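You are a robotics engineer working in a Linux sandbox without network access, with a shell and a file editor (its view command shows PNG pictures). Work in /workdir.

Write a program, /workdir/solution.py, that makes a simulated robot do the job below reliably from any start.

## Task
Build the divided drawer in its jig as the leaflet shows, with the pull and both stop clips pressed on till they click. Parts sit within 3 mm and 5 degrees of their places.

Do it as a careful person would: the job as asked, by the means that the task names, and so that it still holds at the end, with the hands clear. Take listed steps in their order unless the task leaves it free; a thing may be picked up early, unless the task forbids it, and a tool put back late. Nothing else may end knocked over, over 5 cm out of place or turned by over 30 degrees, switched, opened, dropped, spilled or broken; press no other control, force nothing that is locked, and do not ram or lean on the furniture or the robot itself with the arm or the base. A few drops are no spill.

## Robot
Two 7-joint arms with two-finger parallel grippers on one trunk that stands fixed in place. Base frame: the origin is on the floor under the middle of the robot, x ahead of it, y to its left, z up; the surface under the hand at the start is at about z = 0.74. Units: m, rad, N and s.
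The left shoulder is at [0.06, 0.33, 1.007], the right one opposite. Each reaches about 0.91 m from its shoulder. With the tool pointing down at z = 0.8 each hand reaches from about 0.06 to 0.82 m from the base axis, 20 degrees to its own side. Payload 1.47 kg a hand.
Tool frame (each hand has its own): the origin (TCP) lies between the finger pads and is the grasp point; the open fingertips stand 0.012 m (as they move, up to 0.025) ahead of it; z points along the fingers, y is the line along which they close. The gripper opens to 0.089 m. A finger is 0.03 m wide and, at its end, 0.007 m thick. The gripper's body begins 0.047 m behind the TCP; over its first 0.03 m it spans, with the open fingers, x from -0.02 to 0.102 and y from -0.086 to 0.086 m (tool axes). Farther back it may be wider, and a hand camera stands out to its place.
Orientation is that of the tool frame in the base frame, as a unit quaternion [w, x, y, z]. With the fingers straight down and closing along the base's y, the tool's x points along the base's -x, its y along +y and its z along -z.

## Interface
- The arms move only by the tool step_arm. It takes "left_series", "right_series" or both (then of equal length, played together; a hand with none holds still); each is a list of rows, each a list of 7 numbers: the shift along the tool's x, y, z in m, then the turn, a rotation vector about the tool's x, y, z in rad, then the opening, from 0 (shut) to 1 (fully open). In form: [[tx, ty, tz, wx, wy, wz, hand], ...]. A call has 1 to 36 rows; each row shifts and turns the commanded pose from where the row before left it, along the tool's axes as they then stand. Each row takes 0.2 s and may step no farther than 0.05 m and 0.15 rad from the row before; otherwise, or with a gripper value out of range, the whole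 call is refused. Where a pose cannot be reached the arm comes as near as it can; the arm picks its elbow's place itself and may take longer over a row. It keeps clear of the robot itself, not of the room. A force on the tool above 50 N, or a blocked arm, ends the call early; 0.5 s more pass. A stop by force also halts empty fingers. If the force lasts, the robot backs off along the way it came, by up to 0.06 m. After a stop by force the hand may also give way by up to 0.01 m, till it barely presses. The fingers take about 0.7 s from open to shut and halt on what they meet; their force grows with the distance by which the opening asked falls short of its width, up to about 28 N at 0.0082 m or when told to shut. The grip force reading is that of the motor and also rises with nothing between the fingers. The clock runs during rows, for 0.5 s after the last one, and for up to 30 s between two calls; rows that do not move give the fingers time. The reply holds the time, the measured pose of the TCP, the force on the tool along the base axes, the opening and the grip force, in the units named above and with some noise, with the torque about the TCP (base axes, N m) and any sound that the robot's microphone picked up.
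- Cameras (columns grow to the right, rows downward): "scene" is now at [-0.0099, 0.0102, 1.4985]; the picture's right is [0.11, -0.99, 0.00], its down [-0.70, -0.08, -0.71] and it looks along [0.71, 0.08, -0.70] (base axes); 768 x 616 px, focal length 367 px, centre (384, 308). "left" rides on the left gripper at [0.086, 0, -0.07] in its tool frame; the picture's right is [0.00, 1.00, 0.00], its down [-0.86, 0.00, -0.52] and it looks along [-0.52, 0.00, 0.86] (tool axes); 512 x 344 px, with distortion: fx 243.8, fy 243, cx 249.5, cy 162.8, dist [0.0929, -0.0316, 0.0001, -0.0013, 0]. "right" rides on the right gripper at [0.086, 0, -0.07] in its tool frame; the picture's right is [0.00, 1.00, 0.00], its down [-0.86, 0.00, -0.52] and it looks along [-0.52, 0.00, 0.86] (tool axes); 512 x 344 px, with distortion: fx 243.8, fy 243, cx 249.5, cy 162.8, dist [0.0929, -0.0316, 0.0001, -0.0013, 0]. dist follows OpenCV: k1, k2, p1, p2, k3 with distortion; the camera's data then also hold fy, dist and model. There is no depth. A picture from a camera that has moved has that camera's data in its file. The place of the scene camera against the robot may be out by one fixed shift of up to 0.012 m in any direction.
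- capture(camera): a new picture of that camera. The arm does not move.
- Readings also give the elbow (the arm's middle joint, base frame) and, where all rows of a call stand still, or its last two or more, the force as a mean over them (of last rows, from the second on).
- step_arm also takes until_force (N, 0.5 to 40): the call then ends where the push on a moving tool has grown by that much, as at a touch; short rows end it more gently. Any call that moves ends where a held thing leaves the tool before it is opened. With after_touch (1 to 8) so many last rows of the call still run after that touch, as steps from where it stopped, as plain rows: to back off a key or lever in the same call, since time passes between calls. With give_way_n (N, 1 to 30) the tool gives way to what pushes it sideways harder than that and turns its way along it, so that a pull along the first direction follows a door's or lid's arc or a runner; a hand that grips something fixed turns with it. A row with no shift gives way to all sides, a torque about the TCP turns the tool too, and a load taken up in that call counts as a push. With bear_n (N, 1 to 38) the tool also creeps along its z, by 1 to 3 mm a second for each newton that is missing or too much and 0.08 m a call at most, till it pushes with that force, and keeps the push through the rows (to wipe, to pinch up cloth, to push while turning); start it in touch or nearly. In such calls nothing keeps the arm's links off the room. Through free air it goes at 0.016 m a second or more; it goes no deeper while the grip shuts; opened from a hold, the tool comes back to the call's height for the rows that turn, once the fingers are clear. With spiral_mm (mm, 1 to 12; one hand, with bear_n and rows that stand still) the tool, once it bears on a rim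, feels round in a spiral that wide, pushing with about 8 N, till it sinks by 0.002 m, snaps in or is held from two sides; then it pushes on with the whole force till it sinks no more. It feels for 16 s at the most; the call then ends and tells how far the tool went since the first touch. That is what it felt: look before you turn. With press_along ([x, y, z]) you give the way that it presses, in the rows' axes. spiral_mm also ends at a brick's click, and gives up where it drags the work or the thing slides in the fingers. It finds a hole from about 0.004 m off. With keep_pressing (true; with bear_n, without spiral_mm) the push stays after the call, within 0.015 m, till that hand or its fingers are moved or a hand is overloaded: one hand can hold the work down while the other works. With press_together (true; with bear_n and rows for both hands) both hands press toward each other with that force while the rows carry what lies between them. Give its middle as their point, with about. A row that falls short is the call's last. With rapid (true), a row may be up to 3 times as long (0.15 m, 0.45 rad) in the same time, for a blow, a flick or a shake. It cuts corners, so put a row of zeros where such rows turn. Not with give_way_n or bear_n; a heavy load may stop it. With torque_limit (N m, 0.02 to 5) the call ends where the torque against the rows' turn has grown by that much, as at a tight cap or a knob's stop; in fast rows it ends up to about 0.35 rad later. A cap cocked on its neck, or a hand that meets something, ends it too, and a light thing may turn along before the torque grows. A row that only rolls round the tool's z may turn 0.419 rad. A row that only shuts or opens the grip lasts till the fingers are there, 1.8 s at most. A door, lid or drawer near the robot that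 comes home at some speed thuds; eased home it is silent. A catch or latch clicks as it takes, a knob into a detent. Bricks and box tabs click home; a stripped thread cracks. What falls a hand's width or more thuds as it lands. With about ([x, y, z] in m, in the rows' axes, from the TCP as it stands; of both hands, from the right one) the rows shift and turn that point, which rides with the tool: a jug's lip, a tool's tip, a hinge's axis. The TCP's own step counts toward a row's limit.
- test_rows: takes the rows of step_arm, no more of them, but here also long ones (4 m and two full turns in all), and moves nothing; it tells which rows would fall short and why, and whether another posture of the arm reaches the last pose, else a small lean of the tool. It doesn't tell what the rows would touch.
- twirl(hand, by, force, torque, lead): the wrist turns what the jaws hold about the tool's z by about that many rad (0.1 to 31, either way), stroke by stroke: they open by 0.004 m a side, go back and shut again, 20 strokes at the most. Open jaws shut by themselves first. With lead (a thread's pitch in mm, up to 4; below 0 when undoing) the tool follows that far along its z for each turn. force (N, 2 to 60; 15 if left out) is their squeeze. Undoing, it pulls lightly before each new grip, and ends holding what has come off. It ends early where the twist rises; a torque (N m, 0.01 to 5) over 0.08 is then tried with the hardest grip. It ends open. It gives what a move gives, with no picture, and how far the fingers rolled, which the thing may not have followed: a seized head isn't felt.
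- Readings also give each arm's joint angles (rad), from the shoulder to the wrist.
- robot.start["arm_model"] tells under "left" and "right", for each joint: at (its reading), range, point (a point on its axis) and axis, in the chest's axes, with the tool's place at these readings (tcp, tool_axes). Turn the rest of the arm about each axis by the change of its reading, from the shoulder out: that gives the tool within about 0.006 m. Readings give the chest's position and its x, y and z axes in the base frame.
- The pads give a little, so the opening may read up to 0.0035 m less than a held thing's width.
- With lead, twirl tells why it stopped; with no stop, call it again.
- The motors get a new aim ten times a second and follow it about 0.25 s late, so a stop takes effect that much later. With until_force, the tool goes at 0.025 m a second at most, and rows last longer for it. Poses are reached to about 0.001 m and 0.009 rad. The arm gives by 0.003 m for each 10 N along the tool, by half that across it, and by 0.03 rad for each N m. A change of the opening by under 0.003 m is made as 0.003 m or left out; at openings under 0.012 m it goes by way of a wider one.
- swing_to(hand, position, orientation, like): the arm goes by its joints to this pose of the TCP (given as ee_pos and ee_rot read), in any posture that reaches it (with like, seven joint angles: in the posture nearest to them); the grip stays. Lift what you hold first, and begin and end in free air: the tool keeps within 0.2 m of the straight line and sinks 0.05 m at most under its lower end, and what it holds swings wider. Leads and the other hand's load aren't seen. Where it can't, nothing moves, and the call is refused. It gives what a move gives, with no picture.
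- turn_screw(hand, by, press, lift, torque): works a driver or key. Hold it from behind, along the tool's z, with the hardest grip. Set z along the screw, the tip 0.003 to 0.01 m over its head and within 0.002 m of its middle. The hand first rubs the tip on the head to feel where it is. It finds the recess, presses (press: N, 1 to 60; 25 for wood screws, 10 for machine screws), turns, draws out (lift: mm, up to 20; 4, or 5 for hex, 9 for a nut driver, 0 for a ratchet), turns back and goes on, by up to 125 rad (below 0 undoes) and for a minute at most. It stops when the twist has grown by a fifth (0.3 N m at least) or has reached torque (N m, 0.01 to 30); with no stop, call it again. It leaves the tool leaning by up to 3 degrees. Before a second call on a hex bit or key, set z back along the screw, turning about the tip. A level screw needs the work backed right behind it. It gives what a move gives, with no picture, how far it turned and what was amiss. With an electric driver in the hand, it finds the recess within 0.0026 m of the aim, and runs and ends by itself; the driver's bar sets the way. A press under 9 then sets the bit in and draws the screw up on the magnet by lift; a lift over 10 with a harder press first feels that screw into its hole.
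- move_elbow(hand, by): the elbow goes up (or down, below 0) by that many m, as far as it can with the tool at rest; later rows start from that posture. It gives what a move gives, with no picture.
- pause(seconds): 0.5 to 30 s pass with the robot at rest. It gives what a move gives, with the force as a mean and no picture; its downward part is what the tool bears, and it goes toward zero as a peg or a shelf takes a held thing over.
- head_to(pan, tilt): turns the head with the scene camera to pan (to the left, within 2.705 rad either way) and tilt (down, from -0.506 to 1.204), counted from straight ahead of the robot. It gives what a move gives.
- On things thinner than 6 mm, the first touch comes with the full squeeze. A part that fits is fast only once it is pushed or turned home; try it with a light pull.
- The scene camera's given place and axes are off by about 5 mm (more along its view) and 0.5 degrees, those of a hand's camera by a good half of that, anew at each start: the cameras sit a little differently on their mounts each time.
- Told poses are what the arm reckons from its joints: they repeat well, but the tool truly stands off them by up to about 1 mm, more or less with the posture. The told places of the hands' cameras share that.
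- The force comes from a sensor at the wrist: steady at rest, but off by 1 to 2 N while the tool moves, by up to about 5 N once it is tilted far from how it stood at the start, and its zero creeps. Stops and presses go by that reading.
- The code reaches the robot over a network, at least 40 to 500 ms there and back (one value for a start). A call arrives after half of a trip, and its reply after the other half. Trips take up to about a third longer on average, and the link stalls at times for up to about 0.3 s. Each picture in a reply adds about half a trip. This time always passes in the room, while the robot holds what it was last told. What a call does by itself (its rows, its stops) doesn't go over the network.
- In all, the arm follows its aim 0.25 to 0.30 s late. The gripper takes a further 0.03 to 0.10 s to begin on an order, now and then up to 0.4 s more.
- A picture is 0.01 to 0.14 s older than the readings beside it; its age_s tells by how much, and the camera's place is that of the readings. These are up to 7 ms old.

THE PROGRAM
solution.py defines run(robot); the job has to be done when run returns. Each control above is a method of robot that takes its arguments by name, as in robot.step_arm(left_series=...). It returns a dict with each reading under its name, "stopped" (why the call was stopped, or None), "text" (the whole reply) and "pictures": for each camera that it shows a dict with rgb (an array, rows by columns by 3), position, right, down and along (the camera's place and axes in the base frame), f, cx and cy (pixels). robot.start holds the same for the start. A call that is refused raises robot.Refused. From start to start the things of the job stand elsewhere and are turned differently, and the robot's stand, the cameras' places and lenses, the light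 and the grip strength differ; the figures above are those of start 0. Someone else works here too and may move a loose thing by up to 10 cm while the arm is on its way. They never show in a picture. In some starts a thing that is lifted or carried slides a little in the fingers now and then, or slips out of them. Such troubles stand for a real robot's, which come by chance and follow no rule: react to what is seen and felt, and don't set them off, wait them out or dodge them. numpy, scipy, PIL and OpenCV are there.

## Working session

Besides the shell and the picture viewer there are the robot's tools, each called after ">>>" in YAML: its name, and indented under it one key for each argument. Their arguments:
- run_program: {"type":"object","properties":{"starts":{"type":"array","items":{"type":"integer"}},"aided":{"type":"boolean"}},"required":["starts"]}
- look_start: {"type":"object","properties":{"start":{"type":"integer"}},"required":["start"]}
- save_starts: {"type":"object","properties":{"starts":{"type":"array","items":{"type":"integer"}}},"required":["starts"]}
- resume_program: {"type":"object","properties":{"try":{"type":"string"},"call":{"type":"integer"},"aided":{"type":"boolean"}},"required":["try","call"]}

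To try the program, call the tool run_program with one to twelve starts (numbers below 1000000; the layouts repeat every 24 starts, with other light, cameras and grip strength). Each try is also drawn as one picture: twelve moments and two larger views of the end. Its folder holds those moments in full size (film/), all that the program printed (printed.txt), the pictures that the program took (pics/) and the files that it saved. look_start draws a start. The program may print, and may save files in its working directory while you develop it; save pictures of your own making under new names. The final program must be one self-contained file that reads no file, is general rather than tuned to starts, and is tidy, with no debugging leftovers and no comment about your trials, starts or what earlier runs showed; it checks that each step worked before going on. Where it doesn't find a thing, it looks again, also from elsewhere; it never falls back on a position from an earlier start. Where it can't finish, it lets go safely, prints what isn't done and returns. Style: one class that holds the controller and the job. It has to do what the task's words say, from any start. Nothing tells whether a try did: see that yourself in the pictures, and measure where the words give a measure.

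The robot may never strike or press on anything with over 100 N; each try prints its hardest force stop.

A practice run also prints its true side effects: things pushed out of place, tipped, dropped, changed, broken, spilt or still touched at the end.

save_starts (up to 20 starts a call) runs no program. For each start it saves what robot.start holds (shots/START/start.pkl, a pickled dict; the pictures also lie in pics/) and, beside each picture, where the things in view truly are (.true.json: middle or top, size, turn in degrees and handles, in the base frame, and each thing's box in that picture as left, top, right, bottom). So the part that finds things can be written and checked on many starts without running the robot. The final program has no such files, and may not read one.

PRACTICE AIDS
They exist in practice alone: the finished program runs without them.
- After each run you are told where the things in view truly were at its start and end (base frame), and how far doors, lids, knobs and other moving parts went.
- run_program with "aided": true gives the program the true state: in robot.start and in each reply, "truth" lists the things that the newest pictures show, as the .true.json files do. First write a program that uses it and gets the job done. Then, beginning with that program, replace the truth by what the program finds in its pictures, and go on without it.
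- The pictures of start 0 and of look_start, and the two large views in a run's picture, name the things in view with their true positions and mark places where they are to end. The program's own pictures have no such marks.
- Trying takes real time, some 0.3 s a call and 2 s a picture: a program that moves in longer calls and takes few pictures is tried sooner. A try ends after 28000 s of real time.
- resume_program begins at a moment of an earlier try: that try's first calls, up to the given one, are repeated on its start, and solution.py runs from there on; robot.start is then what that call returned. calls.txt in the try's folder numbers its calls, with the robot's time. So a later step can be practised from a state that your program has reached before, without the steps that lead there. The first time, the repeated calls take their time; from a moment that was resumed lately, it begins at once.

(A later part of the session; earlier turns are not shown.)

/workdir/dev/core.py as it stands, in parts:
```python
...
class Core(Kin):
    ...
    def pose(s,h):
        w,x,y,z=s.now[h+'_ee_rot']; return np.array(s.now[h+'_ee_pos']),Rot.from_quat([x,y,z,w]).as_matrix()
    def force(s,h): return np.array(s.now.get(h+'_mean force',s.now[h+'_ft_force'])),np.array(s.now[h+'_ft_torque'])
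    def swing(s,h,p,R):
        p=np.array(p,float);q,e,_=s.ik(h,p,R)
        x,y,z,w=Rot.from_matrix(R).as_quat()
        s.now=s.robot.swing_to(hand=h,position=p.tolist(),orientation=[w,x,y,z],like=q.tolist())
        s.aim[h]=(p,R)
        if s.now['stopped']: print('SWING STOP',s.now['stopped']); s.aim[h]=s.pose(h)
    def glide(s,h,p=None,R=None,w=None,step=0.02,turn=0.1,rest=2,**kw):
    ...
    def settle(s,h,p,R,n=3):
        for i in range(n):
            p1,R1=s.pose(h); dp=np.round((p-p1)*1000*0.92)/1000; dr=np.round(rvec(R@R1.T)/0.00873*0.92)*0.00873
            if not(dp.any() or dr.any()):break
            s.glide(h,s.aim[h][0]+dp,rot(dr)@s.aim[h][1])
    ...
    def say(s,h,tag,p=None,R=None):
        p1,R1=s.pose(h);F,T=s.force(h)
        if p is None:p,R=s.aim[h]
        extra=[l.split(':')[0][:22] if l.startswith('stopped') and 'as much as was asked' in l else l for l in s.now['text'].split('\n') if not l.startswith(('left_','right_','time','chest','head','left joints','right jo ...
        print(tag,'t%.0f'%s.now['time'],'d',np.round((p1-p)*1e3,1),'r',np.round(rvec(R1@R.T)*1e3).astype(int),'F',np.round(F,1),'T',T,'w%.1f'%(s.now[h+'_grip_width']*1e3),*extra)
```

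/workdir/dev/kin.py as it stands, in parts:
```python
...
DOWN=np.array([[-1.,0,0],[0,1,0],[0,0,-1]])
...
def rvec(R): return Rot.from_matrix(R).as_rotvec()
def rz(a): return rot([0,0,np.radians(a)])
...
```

View /workdir/dev/a.png

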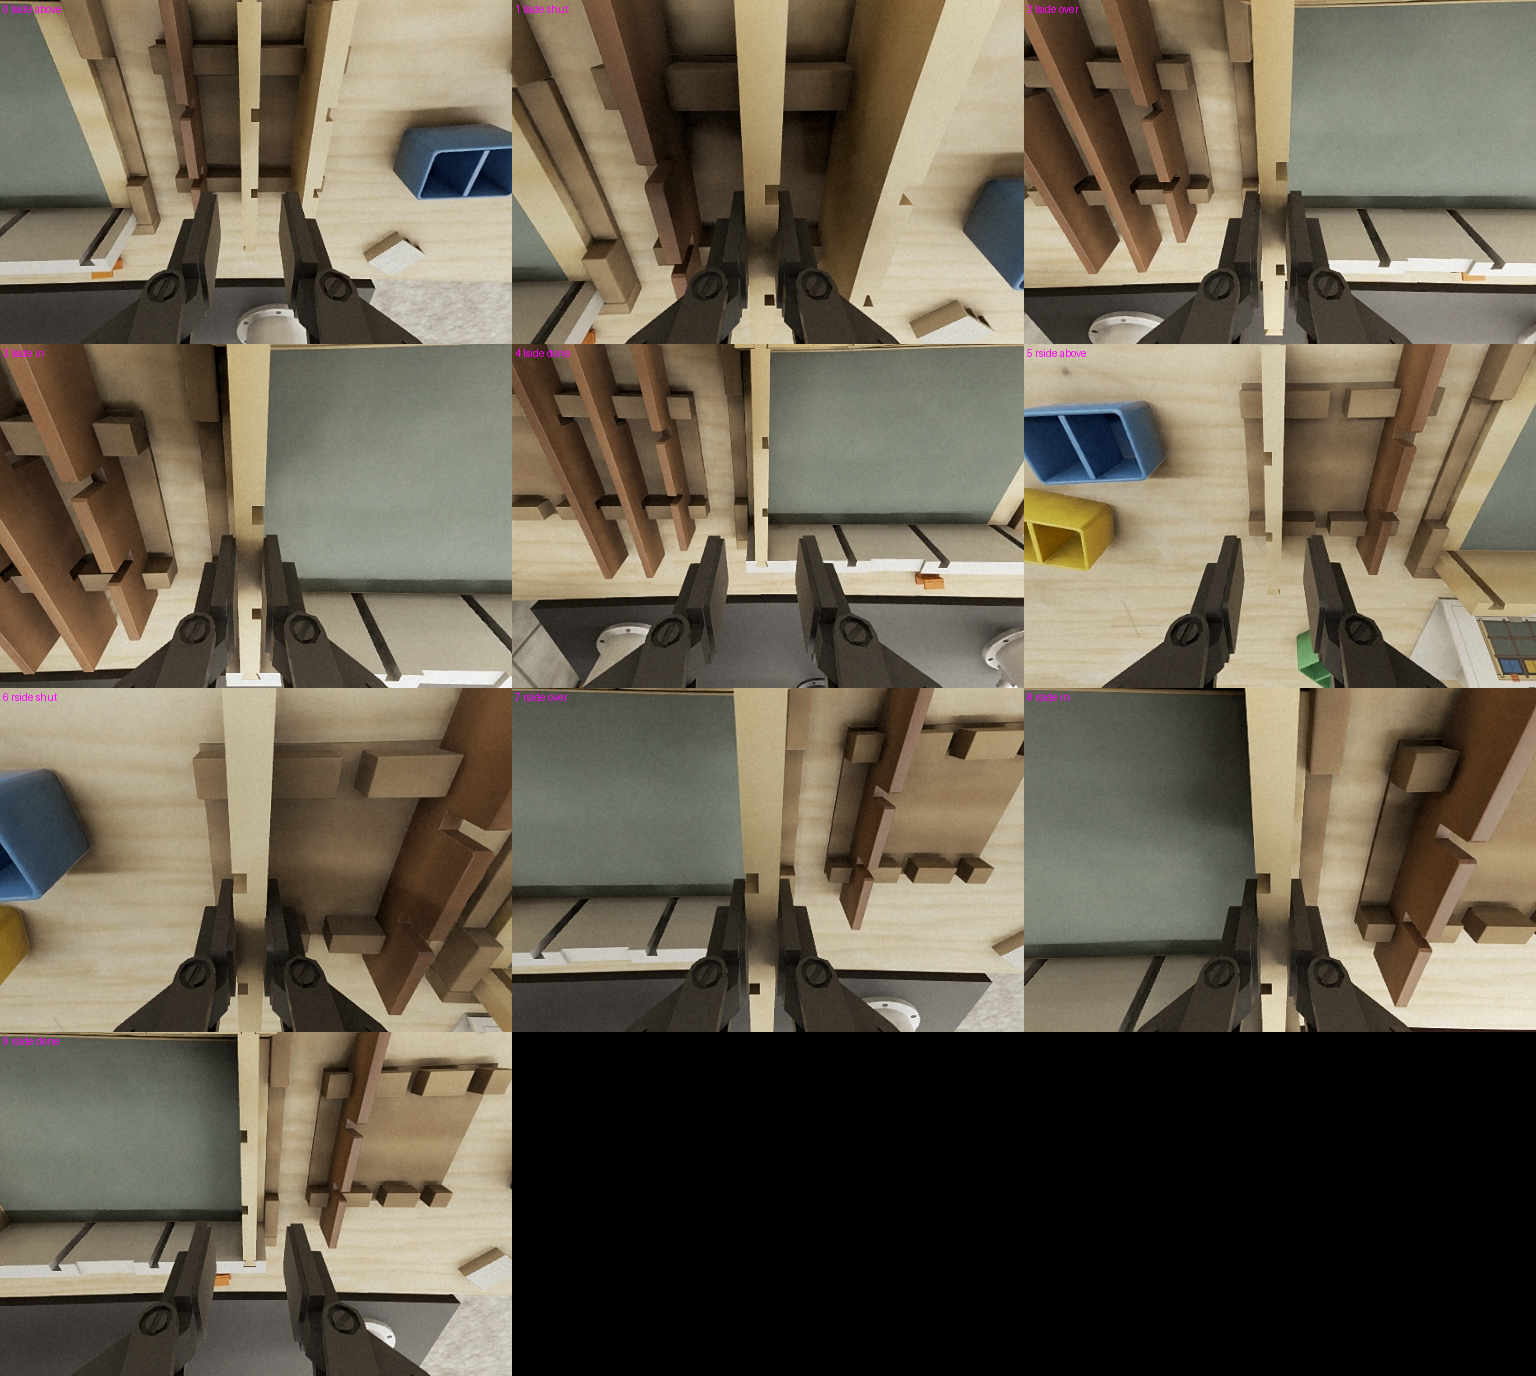

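```bash
cd /workdir; cat > solution.py <<'EOF'
import sys; sys.path.insert(0,'/workdir/dev')
from core import *
def run(robot):
    np.set_printoptions(precision=3,suppress=True,linewidth=170)
    s=Core(robot); T=robot.start['truth']
    J=np.array([t for t in T if t['name']=='drawer bottom'][0]['centre']); J[2]=0
    which={(.46,-.07):'lside',(.51,-.02):'lshort',(.56,.03):'long1'}.get((round(J[0],2),round(J[1],2)))
    park={'left':((0.2,.55,1.05),rz(200)@DOWN),'right':((0.2,-.55,1.05),rz(160)@DOWN)}
    for h in park: s.swing(h,*park[h])
    A=rz(180)@DOWN;B=rz(90)@DOWN;cur=None
    for name,tn,h,g,t,Rg,Rp,th,H,hh in(
        ('back','drawer back','left',(-.01,.365,.812),(.097,0,.815),A,B,.016,.014,.068),('front','drawer front','left',(-.01,.415,.812),(-.097,0,.815),A,B,.016,.014,.068),
        ('lside','drawer side','right',(0,-.268,.805),(0,.134,.815),A,A,.012,.061,.061),('rside','drawer side','right',(0,-.315,.805),(0,-.134,.815),DOWN,A,.012,.061,.061),
        ('rshort','short divider','right',(-.005,-.222,.786),(0,-.0435,.796),A,A,.008,.061,.042),('lshort','short divider','left',(-.005,.222,.786),(0,.0435,.796),A,A,.008,.061,.042),
        ('long1','long divider','left',(-.01,.268,.786),(.0315,0,.796),A,B,.008,.061,.042),('long2','long divider','left',(-.01,.315,.786),(-.0315,0,.796),A,B,.008,.061,.042)):
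        if cur and cur!=h: s.swing(cur,*park[cur])
        cur=h; g=J+g;t=J+t
        c=[x for x in T if x['name']==tn and abs(x['centre'][1]-g[1])<0.015]
        if c: g[:2]=c[0]['centre'][:2]
        s.swing(h,g+[0,0,.08],Rg); s.glide(h,w=th+.018,rest=1); s.settle(h,g+[0,0,.08],Rg)
        s.glide(h,s.aim[h][0]-[0,0,.08],rest=1)
        s.glide(h,w=0,rest=2); g=s.pose(h)[0]*[1,0,1]+g*[0,1,0]-g
        s.glide(h,s.aim[h][0]+[0,0,.13],step=0.015)
        s.swing(h,t+[0,0,.12],Rp)
        r=robot.capture(camera='scene'); p,R=s.pose(h)
        c=min([x for x in r['truth'] if x['name']==tn],key=lambda x:np.linalg.norm(x['centre']-p))
        sl=np.array(c['centre'])+[0,0,hh/2]-p
        print(name,'in hand',np.round(sl*1e3,1),c['yaw'],c['tilt'],'w',s.now[h+'_grip_width'],'t',s.now['time'])
        if s.now[h+'_grip_width']<th-.003: print('LOST'); break
        if abs(sl[2])>.002:t[2]-=sl[2]
        H+=.004
        ax,ay=np.abs(Rp[:,0]),np.abs(Rp[:,1])
        offs=[(0,0),(0,1),(0,-1),(1,0),(-1,0),(1,1),(-1,-1),(1,-1),(-1,1)]
        if name==which: offs=[(0,0),(0,1),(0,2),(0,3),(0,-1),(0,-2),(0,-3),(1,0),(2,0),(3,0),(-1,0),(-2,0),(-3,0)]+offs
        for k,(dx,dy) in enumerate(offs):
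            o=(dx*ax+dy*ay)/1000
            s.glide(h,t+o+[0,0,H],Rp,rest=1); s.settle(h,t+o+[0,0,H],Rp); p0=s.pose(h)[0]
            st=s.glide(h,s.aim[h][0]-[0,0,.012 if H>.03 else .015],step=0.001,rest=0,until_force=3); p,R=s.pose(h);F,Q=s.force(h)
            print('   ',dx,dy,'from %.1f %.1f'%((p0-t)@ax*1e3,(p0-t)@ay*1e3),'to %.1f %.1f %.1f'%((p-t)@ax*1e3,(p-t)@ay*1e3,(p-t)[2]*1e3),'r',np.round(rvec(R@Rp.T)*1e3).astype(int),'F',np.round(F,1),'STOP' if st else '')
            if not st and (name!=which or k>12):break
            s.glide(h,np.r_[s.aim[h][0][:2],t[2]+H],step=0.01,rest=0)
        else: break
        st=s.glide(h,s.aim[h][0]*[1,1,0]+[0,0,t[2]-.004],step=0.003,rest=0,until_force=8); s.say(h,'   push',t,Rp)
        s.glide(h,w=th+.014,rest=2)
        s.glide(h,s.aim[h][0]+[0,0,.1],rest=0)
    s.swing(cur,*park[cur])
EOF
```

```text
(no output)
```

>>> run_program:
  starts: [10,6,20,3]
  aided: true

```text
start 10: the program ran to its end; ended at 294 s after 163 calls; force stops 0; side effects: none; picture: runs/011_start10/film.png
truly, at the start (base frame, m): drawer front middle [0.45, 0.345, 0.778], turned 0.0 degrees; drawer back middle [0.45, 0.295, 0.778], turned 0.0 degrees; drawer side middle [0.46, -0.338, 0.774], turned 0.0 degrees; short divider middle [0.455, 0.152, 0.765], turned 0.0 degrees; long divider middle [0.45, 0.245, 0.765], turned 0.0 degrees; drawer side middle [0.46, -0.385, 0.774], turned 0.0 degrees; short divider middle [0.455, -0.292, 0.765], turned 0.0 degrees; long divider middle [0.45, 0.198, 0.765], turned 0.0 degrees; drawer bin middle [0.522, -0.573, 0.762], turned 71.0 degrees; drawer bin middle [0.76, -0.309, 0.762], turned -20.0 degrees; drawer bin middle [0.405, -0.491, 0.762], turned -11.0 degrees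; stop clip middle [0.64, -0.354, 0.75], turned 159.0 degrees; stop clip middle [0.28, -0.015, 0.75], turned -58.0 degrees; edge pull middle [0.293, -0.231, 0.747], turned 134.0 degrees; drawer bottom middle [0.46, -0.07, 0.747], turned -90.0 degrees; drawer leaflet middle [0.793, 0.058, 0.873], turned -84.0 degrees
truly, at the end (base frame, m): drawer front middle [0.363, -0.071, 0.781], turned -90.0 degrees; drawer back middle [0.557, -0.07, 0.781], turned -90.0 degrees; drawer side middle [0.46, 0.064, 0.784], turned 0.0 degrees; short divider middle [0.46, -0.027, 0.775], turned 0.0 degrees; long divider middle [0.429, -0.071, 0.775], turned -90.0 degrees; drawer side middle [0.46, -0.204, 0.784], turned -180.0 degrees; short divider middle [0.46, -0.115, 0.775], turned 0.0 degrees; long divider middle [0.492, -0.07, 0.775], turned -90.0 degrees; drawer bin middle [0.522, -0.573, 0.762], turned 71.0 degrees; drawer bin middle [0.76, -0.309, 0.762], turned -20.0 degrees; drawer bin middle [0.405, -0.491, 0.762], turned -11.0 degrees; stop clip middle [0.64, -0.354, 0.75], turned 159.0 degrees; stop clip middle [0.28, -0.015, 0.75], turned -58.0 degrees; edge pull middle [0.293, -0.231, 0.747], turned 134.0 degrees
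.0 0.0 to 0.0 0.3 3.5 r [ 0 -3 -1] F [-0.1 -0.2 -1.9] 
   push t52 d [ 0.3 -0.1  0.7] r [-1 -4  0] F [-0.3  0.  -2. ] T [ 0.   -0.01  0.02] w16.0 stopped in row 3 (left
lside in hand [ 0.2 -0.4  0.8] 0.0 0 w 0.012 t 69.8
    0 0 from -0.1 -0.2 to 0.5 0.0 53.3 r [-2  0  0] F [-0.2  0.1 -1. ] 
    0 1 from 0.3 0.8 to 0.0 0.8 53.0 r [-2 -2 -2] F [ 0.1 -1.  -0.1] 
    0 2 from -0.2 2.4 to 0.1 1.2 54.5 r [-6  0  0] F [-0.4 -1.8 -2. ] STOP
    0 3 from 0.2 2.7 to 0.5 1.7 56.5 r [-4  0 -2] F [-0.3 -1.4 -1. ] STOP
    0 -1 from -0.4 -1.1 to -0.5 -0.3 53.2 r [ 0 -2  0] F [ 0.   0.1 -1. ] 
    0 -2 from 0.3 -2.2 to 0.5 -1.7 58.3 r [ 0 -8 -4] F [-0.4  0.1 -1.4] STOP
    0 -3 from -0.1 -3.0 to -0.3 -2.4 57.1 r [4 0 0] F [ 0.2  1.7 -0.5] STOP
    1 0 from 1.3 0.0 to 1.5 0.1 52.9 r [ 2  2 -2] F [-0.7  0.2 -0.8] 
    2 0 from 2.3 -0.1 to 2.6 0.3 60.4 r [ 2 -6 -4] F [-0.3 -0.3 -0.3] STOP
    3 0 from 2.9 -0.4 to 3.1 -0.1 60.3 r [ 2 -8 -6] F [-0.5 -0.5  0.6] STOP
    -1 0 from -0.6 -0.0 to -0.6 0.4 52.2 r [ 2 -4 -4] F [ 0.   0.2 -1.1] 
    -2 0 from -2.3 0.1 to -1.3 0.2 59.6 r [ 4  2 -6] F [0.3 0.3 0.1] STOP
    -3 0 from -2.7 -0.3 to -2.8 -0.3 60.2 r [-4  6  2] F [-0.3 -0.3  0.7] STOP
    0 0 from 0.4 0.2 to 0.8 0.1 53.3 r [4 2 2] F [-0.5 -0.2 -0.7] 
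   push t160 d [ 0.7  0.5 -0.4] r [4 2 2] F [-0.3  0.  -0.2] T [-0.03 -0.2  -0.02] w12.0 stopped in row 20 (rig
rside in hand [ 0.2 -0.2 -0.3] -180.0 0 w 0.012 t 178.8
    0 0 from 0.4 0.2 to -0.1 0.3 53.3 r [2 2 0] F [-0.1  0.  -0.9] 
   push t188 d [ 0.8  0.1 -0.3] r [2 2 0] F [-0.5 -0.2 -0.8] T [ 0.03 -0.09  0.  ] w12.0 stopped in row 19 (rig
rshort in hand [0.2 0.4 0.8] 0.0 0 w 0.0081 t 201.3
    0 0 from 0.5 0.2 to 0.3 0.2 53.1 r [2 2 0] F [-0.9  0.  -0.2] 
   push t211 d [ 0.6  0.4 -0.4] r [0 0 0] F [-0.7 -0.5  0.3] T [ 0.01 -0.1  -0.01] w8.1 stopped in row 19 (rig
lshort in hand [-0.1  0.5  0.1] 0.0 0 w 0.0081 t 229.4
    0 0 from -0.1 -0.3 to -0.3 0.4 53.4 r [2 0 2] F [ 0.1 -0.3  0. ] 
   push t239 d [ 0.1 -0.3 -0.3] r [0 0 2] F [-2.   2.   6.5] T [ 0.05  0.4  -0.1 ] w8.1
long1 in hand [-1.1 -0.9 -0.6] -90.0 0 w 0.0081 t 254.4
    0 0 from 0.3 0.2 to 0.1 0.5 53.4 r [-1 -1  0] F [-0.2 -0.3 -0.5] 
   push t264 d [0.1 0.1 0.4] r [-3  0  0] F [-0.4 -0.3  0.7] T [-0.06  0.   -0.05] w8.1 stopped in row 19 (lef
long2 in hand [-0.5  0.1  0.2] -90.0 0 w 0.0081 t 279.4
    0 0 from -0.4 -0.0 to -0.5 0.4 52.7 r [-1 -1  3] F [ 0.2 -0.3 -0.3] 
   push t288 d [ 0.6 -1.1 -0.2] r [-1 -1  3] F [-1.7  1.7  6.1] T [0.1  0.09 0.  ] w8.1

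start 6: the program ran to its end; ended at 330 s after 166 calls; force stops 0; side effects: none; picture: runs/011_start6/film.png
truly, at the start (base frame, m): drawer front middle [0.5, 0.395, 0.778], turned 0.0 degrees; drawer back middle [0.5, 0.345, 0.778], turned 0.0 degrees; drawer side middle [0.51, -0.288, 0.774], turned 0.0 degrees; short divider middle [0.505, 0.202, 0.765], turned 0.0 degrees; long divider middle [0.499, 0.295, 0.765], turned 1.0 degrees; drawer side middle [0.51, -0.335, 0.774], turned 0.0 degrees; short divider middle [0.505, -0.242, 0.765], turned 0.0 degrees; long divider middle [0.5, 0.248, 0.765], turned 0.0 degrees; drawer bin middle [0.756, -0.243, 0.762], turned 135.0 degrees; drawer bin middle [0.85, -0.391, 0.762], turned 150.0 degrees; drawer bin middle [0.353, -0.349, 0.762], turned 99.0 degrees; stop clip middle [0.661, -0.433, 0.75], turned -168.0 degrees; stop clip middle [0.31, -0.144, 0.75], turned -21.0 degrees; edge pull middle [0.361, -0.241, 0.747], turned 177.0 degrees; drawer bottom middle [0.51, -0.02, 0.747], turned -90.0 degrees; drawer leaflet middle [0.851, 0.055, 0.873], turned -93.0 degrees
truly, at the end (base frame, m): drawer front middle [0.413, -0.02, 0.781], turned -90.0 degrees; drawer back middle [0.607, -0.021, 0.781], turned -90.0 degrees; drawer side middle [0.51, 0.114, 0.784], turned 0.0 degrees; short divider middle [0.51, 0.023, 0.775], turned 0.0 degrees; long divider middle [0.479, -0.021, 0.775], turned -90.0 degrees; drawer side middle [0.51, -0.154, 0.784], turned 180.0 degrees; short divider middle [0.51, -0.064, 0.775], turned 0.0 degrees; long divider middle [0.541, -0.021, 0.775], turned -90.0 degrees; drawer bin middle [0.756, -0.243, 0.762], turned 135.0 degrees; drawer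 bin middle [0.85, -0.391, 0.762], turned 150.0 degrees; drawer bin middle [0.353, -0.349, 0.762], turned 99.0 degrees; stop clip middle [0.661, -0.433, 0.75], turned -168.0 degrees; stop clip middle [0.31, -0.144, 0.75], turned -21.0 degrees; edge pull middle [0.361, -0.241, 0.747], turned 177.0 degrees
 w15.9
front in hand [0.1 0.4 0.4] -90.0 0 w 0.0159 t 65.3
    0 0 from 0.2 -0.0 to 0.3 0.1 2.8 r [-3  0  3] F [ 0.   0.1 -1.8] 
   push t73 d [ 0.5 -0.1  0.2] r [-3  0  3] F [ 0.2  0.  -2.1] T [0.   0.02 0.  ] w15.9 stopped in row 3 (left
lside in hand [-0.5  0.3  0.4] 0.0 0 w 0.012 t 92.2
    0 0 from 0.0 0.0 to 0.5 0.0 53.4 r [ 0  2 -2] F [ 0.1 -0.1 -0.9] 
   push t103 d [ 0.5  0.5 -0.4] r [ 0  0 -2] F [-1.1 -1.4  4.2] T [-0.04  0.04 -0.01] w12.0
rside in hand [0.1 0.1 0.9] 180.0 0 w 0.012 t 122.1
    0 0 from -0.2 0.3 to 0.2 0.5 53.3 r [ 2  0 -2] F [ 0.  -0.2 -0.7] 
   push t133 d [ 0.6  0.2 -0.3] r [ 2 -2 -2] F [-0.4 -0.9  4.6] T [-0.05  0.17 -0.01] w12.0
rshort in hand [0.  0.  0.4] 0.0 0 w 0.0081 t 146.6
    0 0 from -0.4 0.1 to -0.1 -0.0 53.3 r [ 2 -2 -2] F [ 0.   0.1 -0.4] 
   push t157 d [0.1 0.4 0.2] r [ 2 -2 -2] F [-0.1 -0.2  0.6] T [ 0.02 -0.15 -0.01] w8.1 stopped in row 19 (rig
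lshort in hand [ 0.3  0.  -0.1] 0.0 0 w 0.0081 t 175.0
    0 0 from 0.3 -0.5 to 0.2 0.1 53.3 r [0 4 0] F [ 0.2  0.  -0.1] 
    0 1 from 0.0 1.1 to 0.2 0.7 53.1 r [0 4 0] F [-0.1  0.  -0.2] 
    0 2 from 0.2 1.7 to 0.2 1.6 53.2 r [0 4 2] F [ 0.4 -0.7 -0.4] 
    0 3 from 0.3 2.6 to 0.7 1.8 57.8 r [0 4 0] F [ 0.6 -1.4  0.2] STOP
    0 -1 from 0.3 -1.0 to 0.5 -0.8 58.1 r [0 4 0] F [ 0.   0.4 -0.3] STOP
    0 -2 from -0.1 -2.1 to 0.2 -0.9 58.5 r [2 4 0] F [ 0.4  1.1 -0.3] STOP
    0 -3 from 0.1 -3.5 to 0.2 -3.6 61.2 r [0 4 0] F [0.1 0.  0.1] STOP
    1 0 from 0.8 0.1 to 0.1 0.3 52.8 r [0 4 0] F [ 0.1 -0.1 -0.2] 
    2 0 from 1.6 0.3 to 1.6 0.0 52.7 r [0 4 0] F [-0.2 -0.1  0. ] 
    3 0 from 2.5 0.0 to 2.1 0.3 53.3 r [0 4 0] F [-0.2 -0.1 -0.1] 
    -1 0 from -0.9 -0.5 to -0.1 -0.4 53.3 r [0 4 0] F [-0.2  0.2 -0.6] 
    -2 0 from -1.6 -0.3 to -1.6 -0.4 52.7 r [0 4 0] F [ 0.3  0.1 -0.2] 
    -3 0 from -3.5 0.4 to -3.2 0.3 60.9 r [0 8 0] F [-0.2  0.1  0.8] STOP
    0 0 from 0.5 0.1 to 0.8 0.0 53.8 r [0 4 0] F [ 0.2  0.1 -0.5] 
   push t268 d [ 0.9 -0.5  0.3] r [0 0 0] F [-0.1  0.4  0.2] T [-0.05 -0.02 -0.01] w8.1 stopped in row 20 (lef
long1 in hand [-0.5 -1.1  0.4] -90.0 0 w 0.0081 t 284.1
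    0 0 from -0.1 0.1 to 0.0 0.0 53.2 r [0 3 3] F [ 0.1 -0.2 -0.7] 
   push t294 d [ 0.1 -0.5  0.1] r [0 0 3] F [-1.9  1.5  6.4] T [ 0.07  0.08 -0.01] w8.1
long2 in hand [ 0.4 -0.1  0.3] -90.0 0 w 0.0081 t 313.0
    0 0 from 0.3 0.2 to -0.1 0.3 53.1 r [-1 -1  0] F [ 0.3  0.  -0.6] 
   push t324 d [ 0.6 -0.2  0.2] r [-1 -1  3] F [0.  0.1 0.1] T [-0.15  0.01  0.  ] w8.1 stopped in row 19 (lef

start 20: the program ran to its end; ended at 340 s after 167 calls; force stops 0; side effects: none; picture: runs/011_start20/film.png
truly, at the start (base frame, m): drawer front middle [0.55, 0.445, 0.778], turned 0.0 degrees; drawer back middle [0.55, 0.395, 0.778], turned 0.0 degrees; drawer side middle [0.56, -0.238, 0.774], turned 0.0 degrees; short divider middle [0.555, 0.252, 0.765], turned 0.0 degrees; long divider middle [0.55, 0.345, 0.765], turned 0.0 degrees; drawer side middle [0.56, -0.285, 0.774], turned 0.0 degrees; short divider middle [0.555, -0.192, 0.765], turned 0.0 degrees; long divider middle [0.55, 0.298, 0.765], turned 0.0 degrees; drawer bin middle [0.737, -0.455, 0.762], turned 73.0 degrees; drawer bin middle [0.79, -0.182, 0.762], turned -53.0 degrees; drawer bin middle [0.815, -0.342, 0.762], turned 109.0 degrees; stop clip middle [0.658, -0.41, 0.75], turned 50.0 degrees; stop clip middle [0.376, -0.463, 0.75], turned -13.0 degrees; edge pull middle [0.394, -0.366, 0.747], turned -36.0 degrees; drawer bottom middle [0.56, 0.03, 0.747], turned -90.0 degrees
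truly, at the end (base frame, m): drawer front middle [0.463, 0.029, 0.781], turned -90.0 degrees; drawer back middle [0.657, 0.029, 0.781], turned -90.0 degrees; drawer side middle [0.56, 0.164, 0.784], turned 0.0 degrees; short divider middle [0.56, 0.073, 0.775], turned 0.0 degrees; long divider middle [0.529, 0.029, 0.775], turned -90.0 degrees; drawer side middle [0.56, -0.105, 0.784], turned 180.0 degrees; short divider middle [0.56, -0.015, 0.775], turned 0.0 degrees; long divider middle [0.592, 0.029, 0.775], turned -90.0 degrees; drawer bin middle [0.737, -0.455, 0.762], turned 73.0 degrees; drawer bin middle [0.79, -0.182, 0.762], turned -53.0 degrees; drawer bin middle [0.815, -0.342, 0.762], turned 109.0 degrees; stop clip middle [0.658, -0.41, 0.75], turned 50.0 degrees; stop clip middle [0.376, -0.463, 0.75], turned -13.0 degrees; edge pull middle [0.394, -0.366, 0.747], turned -36.0 degrees
0 from -0.3 0.5 to -0.1 0.2 3.3 r [-3  0  3] F [ 0.1  0.2 -2.2] 
   push t56 d [-0.1 -0.1  0.3] r [0 3 1] F [ 0.1 -0.1 -2. ] T [0.02 0.02 0.01] w16.1 stopped in row 3 (left
lside in hand [ 0.  -0.2  0.4] 0.0 0 w 0.0119 t 76.0
    0 0 from -0.6 0.1 to -1.0 0.1 52.8 r [-2  0 -2] F [ 0.1 -0.1 -0.4] 
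   push t90 d [-0.1  0.5  0.4] r [ 0  0 -2] F [-1.7 -1.4  5.3] T [-0.15  0.11  0.04] w11.9
rside in hand [-1.   0.1 -0.3] -180.0 0 w 0.0119 t 112.3
    0 0 from 0.1 -0.2 to 0.4 -0.2 53.3 r [0 2 4] F [ 0.   0.2 -0.5] 
   push t122 d [0.6 0.1 0. ] r [0 0 4] F [-2.1 -0.4  5.3] T [-0.11  0.04 -0.01] w11.9
rshort in hand [-0.5  0.2  0.1] 0.0 0 w 0.008 t 137.1
    0 0 from -0.4 0.1 to -0.2 0.2 53.4 r [0 0 0] F [-0.4 -0.1 -0.1] 
   push t147 d [0.6 0.4 0.3] r [ 0 -2  0] F [-2.3 -1.3  6. ] T [-0.05  0.06  0.01] w8.0
lshort in hand [ 0.4  0.6 -0.3] 0.0 0 w 0.008 t 170.9
    0 0 from 0.1 -0.2 to 0.3 -0.5 53.4 r [ 4 -2  2] F [ 0.2  0.5 -0.2] 
   push t183 d [ 0.  -0.4  0.5] r [ 4 -2  2] F [ 0.3  0.  -0.2] T [-0.01  0.04  0.01] w8.0 stopped in row 19 (lef
long1 in hand [ 0.3 -0.6  0. ] -90.0 0 w 0.008 t 199.4
    0 0 from -0.5 -0.0 to -0.4 -0.2 53.6 r [-3  0  0] F [ 0.1  0.2 -0.7] 
    0 1 from -0.4 0.8 to -0.4 0.6 52.9 r [-3  0  0] F [ 0.   0.  -0.8] 
    0 2 from -0.3 2.0 to -0.2 1.5 58.7 r [-1  4  0] F [-2.   0.2 -0.8] STOP
    0 3 from -0.3 3.2 to -0.6 3.5 61.2 r [-3  0  0] F [ 0.1  0.2 -0.1] STOP
    0 -1 from 0.5 -0.6 to -0.2 -0.8 53.0 r [ 1 -4  0] F [ 0.2  0.2 -0.9] 
    0 -2 from -0.0 -2.1 to -0.2 -1.9 53.2 r [ 1 -4  0] F [ 0.2 -0.1 -0.9] 
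    0 -3 from 0.1 -3.2 to 0.5 -2.5 55.9 r [ 3 -6  0] F [ 1.7  0.1 -1.3] STOP
    1 0 from 0.7 -0.2 to 0.2 -0.3 53.0 r [ 1 -4  0] F [ 0.   0.  -0.7] 
    2 0 from 2.4 0.4 to 1.4 0.5 56.9 r [10  4  0] F [ 0.2 -1.   0. ] STOP
    3 0 from 2.6 0.0 to 2.3 0.3 58.5 r [ 3  3 -3] F [ 0.3 -0.7 -0.1] STOP
    -1 0 from -0.9 -0.3 to -1.0 -0.3 52.4 r [1 4 0] F [ 0.1  0.3 -0.6] 
    -2 0 from -2.4 -0.2 to -1.8 -0.0 57.5 r [ 1  4 -3] F [ 0.   0.3 -0.6] STOP
    -3 0 from -3.0 -0.1 to -3.0 0.1 59.2 r [-6  0  6] F [0.2 1.1 0. ] STOP
    0 0 from -0.1 -0.2 to -0.4 -0.4 53.2 r [-3  0  3] F [ 0.   0.1 -0.4] 
   push t300 d [ 0.1 -0.7  0.3] r [-3  0  3] F [0.1 0.3 0.1] T [-0.03  0.01 -0.01] w8.0 stopped in row 19 (lef
long2 in hand [-0.7 -0.3 -1. ] -90.0 0 w 0.008 t 320.1
    0 0 from 0.1 -0.1 to 0.6 -0.0 53.2 r [ 1 -1  0] F [-0.1  0.2 -0.5] 
   push t333 d [ 0.3 -0.6  0.1] r [ 1 -1  0] F [0.  0.6 0. ] T [-0.12 -0.02  0.02] w8.0 stopped in row 19 (lef

start 3: the program ran to its end; ended at 277 s after 143 calls; force stops 0; side effects: none; picture: runs/011_start3/film.png
truly, at the start (base frame, m): drawer front middle [0.45, 0.445, 0.778], turned 0.0 degrees; drawer back middle [0.45, 0.395, 0.778], turned 0.0 degrees; drawer side middle [0.46, -0.238, 0.774], turned 0.0 degrees; short divider middle [0.455, 0.252, 0.765], turned 0.0 degrees; long divider middle [0.45, 0.345, 0.765], turned 0.0 degrees; drawer side middle [0.46, -0.285, 0.774], turned 0.0 degrees; short divider middle [0.455, -0.192, 0.765], turned 0.0 degrees; long divider middle [0.45, 0.298, 0.765], turned 0.0 degrees; drawer bin middle [0.53, -0.392, 0.762], turned 43.0 degrees; drawer bin middle [0.721, -0.404, 0.762], turned 59.0 degrees; drawer bin middle [0.377, -0.398, 0.762], turned 40.0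 degrees; stop clip middle [0.382, -0.155, 0.75], turned 70.0 degrees; stop clip middle [0.285, -0.188, 0.75], turned -91.0 degrees; edge pull middle [0.283, -0.42, 0.747], turned 149.0 degrees; drawer bottom middle [0.46, 0.03, 0.747], turned -90.0 degrees; drawer leaflet middle [0.788, -0.055, 0.873], turned -85.0 degrees
truly, at the end (base frame, m): drawer front middle [0.363, 0.03, 0.781], turned -90.0 degrees; drawer back middle [0.558, 0.03, 0.781], turned -90.0 degrees; drawer side middle [0.46, 0.164, 0.784], turned 0.0 degrees; short divider middle [0.46, 0.074, 0.775], turned 0.0 degrees; long divider middle [0.429, 0.03, 0.775], turned -90.0 degrees; drawer side middle [0.461, -0.104, 0.784], turned 180.0 degrees; short divider middle [0.46, -0.014, 0.775], turned 0.0 degrees; long divider middle [0.492, 0.03, 0.775], turned -90.0 degrees; drawer bin middle [0.53, -0.392, 0.762], turned 43.0 degrees; drawer bin middle [0.721, -0.404, 0.762], turned 59.0 degrees; drawer bin middle [0.377, -0.398, 0.762], turned 40.0 degrees; stop clip middle [0.382, -0.155, 0.75], turned 70.0 degrees; stop clip middle [0.285, -0.188, 0.75], turned -91.0 degrees; edge pull middle [0.283, -0.42, 0.747], turned 149.0 degrees
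back in hand [0.6 1.1 0.1] -90.0 0 w 0.016 t 18.4
    0 0 from 0.1 -0.2 to -0.3 -0.2 11.2 r [ 3 -3 -3] F [-0.2 -1.  -1. ] STOP
    0 1 from -0.3 1.5 to -0.8 0.8 13.2 r [-1 -1 -1] F [-0.2 -0.1 -1.8] STOP
    0 -1 from -0.1 -1.2 to -0.7 -2.3 11.2 r [1 4 3] F [ 0.2 -2.1 -0.4] STOP
    1 0 from 1.0 0.3 to 0.5 0.1 12.5 r [0 6 3] F [-0.4  0.  -2. ] STOP
    -1 0 from -0.6 0.4 to -0.9 0.1 12.5 r [-1  4  3] F [-0.5 -0.2 -1.7] STOP
    1 1 from 1.4 1.2 to 1.0 1.2 13.3 r [-1 -1  0] F [-0.5 -0.1 -1.6] STOP
    -1 -1 from -1.0 -1.1 to -0.9 -0.8 3.1 r [-1 -4  3] F [-0.1  0.  -2.2] 
   push t62 d [-0.6 -1.   0.3] r [-1 -4  3] F [-0.1  0.1 -1.8] T [ 0.   -0.01 -0.01] w16.0 stopped in row 3 (left
front in hand [ 0.  -0.6 -0.2] -90.0 1 w 0.016 t 76.2
    0 0 from 0.3 0.2 to 0.2 0.3 5.3 r [0 3 3] F [ 0.  -0.1 -1.9] STOP
    0 1 from 0.4 1.0 to 0.6 0.4 5.6 r [0 3 3] F [-0.6 -0.2 -1.9] STOP
    0 -1 from -0.2 -1.0 to -0.1 -0.2 2.7 r [0 3 3] F [ 0.   0.  -1.7] 
   push t99 d [-0.4 -0.1  0.2] r [0 3 3] F [-0.2  0.1 -0.5] T [-0.07 -0.01 -0.1 ] w16.0 stopped in row 3 (left
lside in hand [ 0.4 -1.1 -0.7] 0.0 1 w 0.0122 t 119.1
    0 0 from -0.1 -0.0 to -0.0 -0.1 52.5 r [-2  0  0] F [ 0.5  0.2 -0.7] 
   push t132 d [0.4 1.  0.6] r [0 2 2] F [-0.3 -0.6  4.1] T [-0.06 -0.13 -0.09] w12.2
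rside in hand [-1.1 -0.5 -0.1] 180.0 0 w 0.0122 t 153.3
    0 0 from -0.2 0.0 to 0.3 0.0 53.9 r [ 0 -2  0] F [1.  0.5 0. ] 
   push t163 d [ 0.5  0.2 -0.2] r [ 2 -8  0] F [1.  0.  1.4] T [-0.02  0.14  0.01] w12.2 stopped in row 19 (rig
rshort in hand [ 0.8 -0.8 -7. ] 0.0 0 w 0.008 t 176.1
    0 0 from 0.1 0.3 to 0.4 -0.0 52.7 r [2 4 0] F [0.2 0.2 0.1] 
   push t186 d [ 0.4  0.7 -0.5] r [2 0 0] F [-1.6 -1.2  5.3] T [-0.03 -0.34 -0.07] w8.0
lshort in hand [1.3 0.7 0. ] 0.0 0 w 0.008 t 209.1
    0 0 from 0.2 0.2 to 0.0 0.0 53.5 r [ 2  2 -2] F [-0.4 -0.2 -0.1] 
   push t219 d [ 0.3 -0.5  0.1] r [ 2  4 -2] F [-0.5 -0.4  0. ] T [ 0.08 -0.06 -0.02] w8.0 stopped in row 19 (lef
long1 in hand [ 0.2  0.1 -0.1] -90.0 0 w 0.008 t 234.6
    0 0 from 0.4 -0.0 to 0.1 -0.3 53.1 r [0 0 3] F [-0.3 -0.4 -0.3] 
   push t244 d [ 0.2 -0.1  0. ] r [3 0 3] F [-0.6 -0.5  0.4] T [ 0.17 -0.04 -0.02] w8.0 stopped in row 19 (lef
long2 in hand [1.1 0.5 0.1] -90.0 0 w 0.008 t 258.6
    0 0 from -0.4 0.4 to 0.1 0.2 52.6 r [0 3 3] F [-0.2 -0.4 -0.4] 
   push t271 d [ 0.1 -0.5 -0.2] r [0 0 3] F [-0.3 -0.2  0.7] T [ 0.14 -0.02  0.  ] w8.0 stopped in row 19 (lef
```

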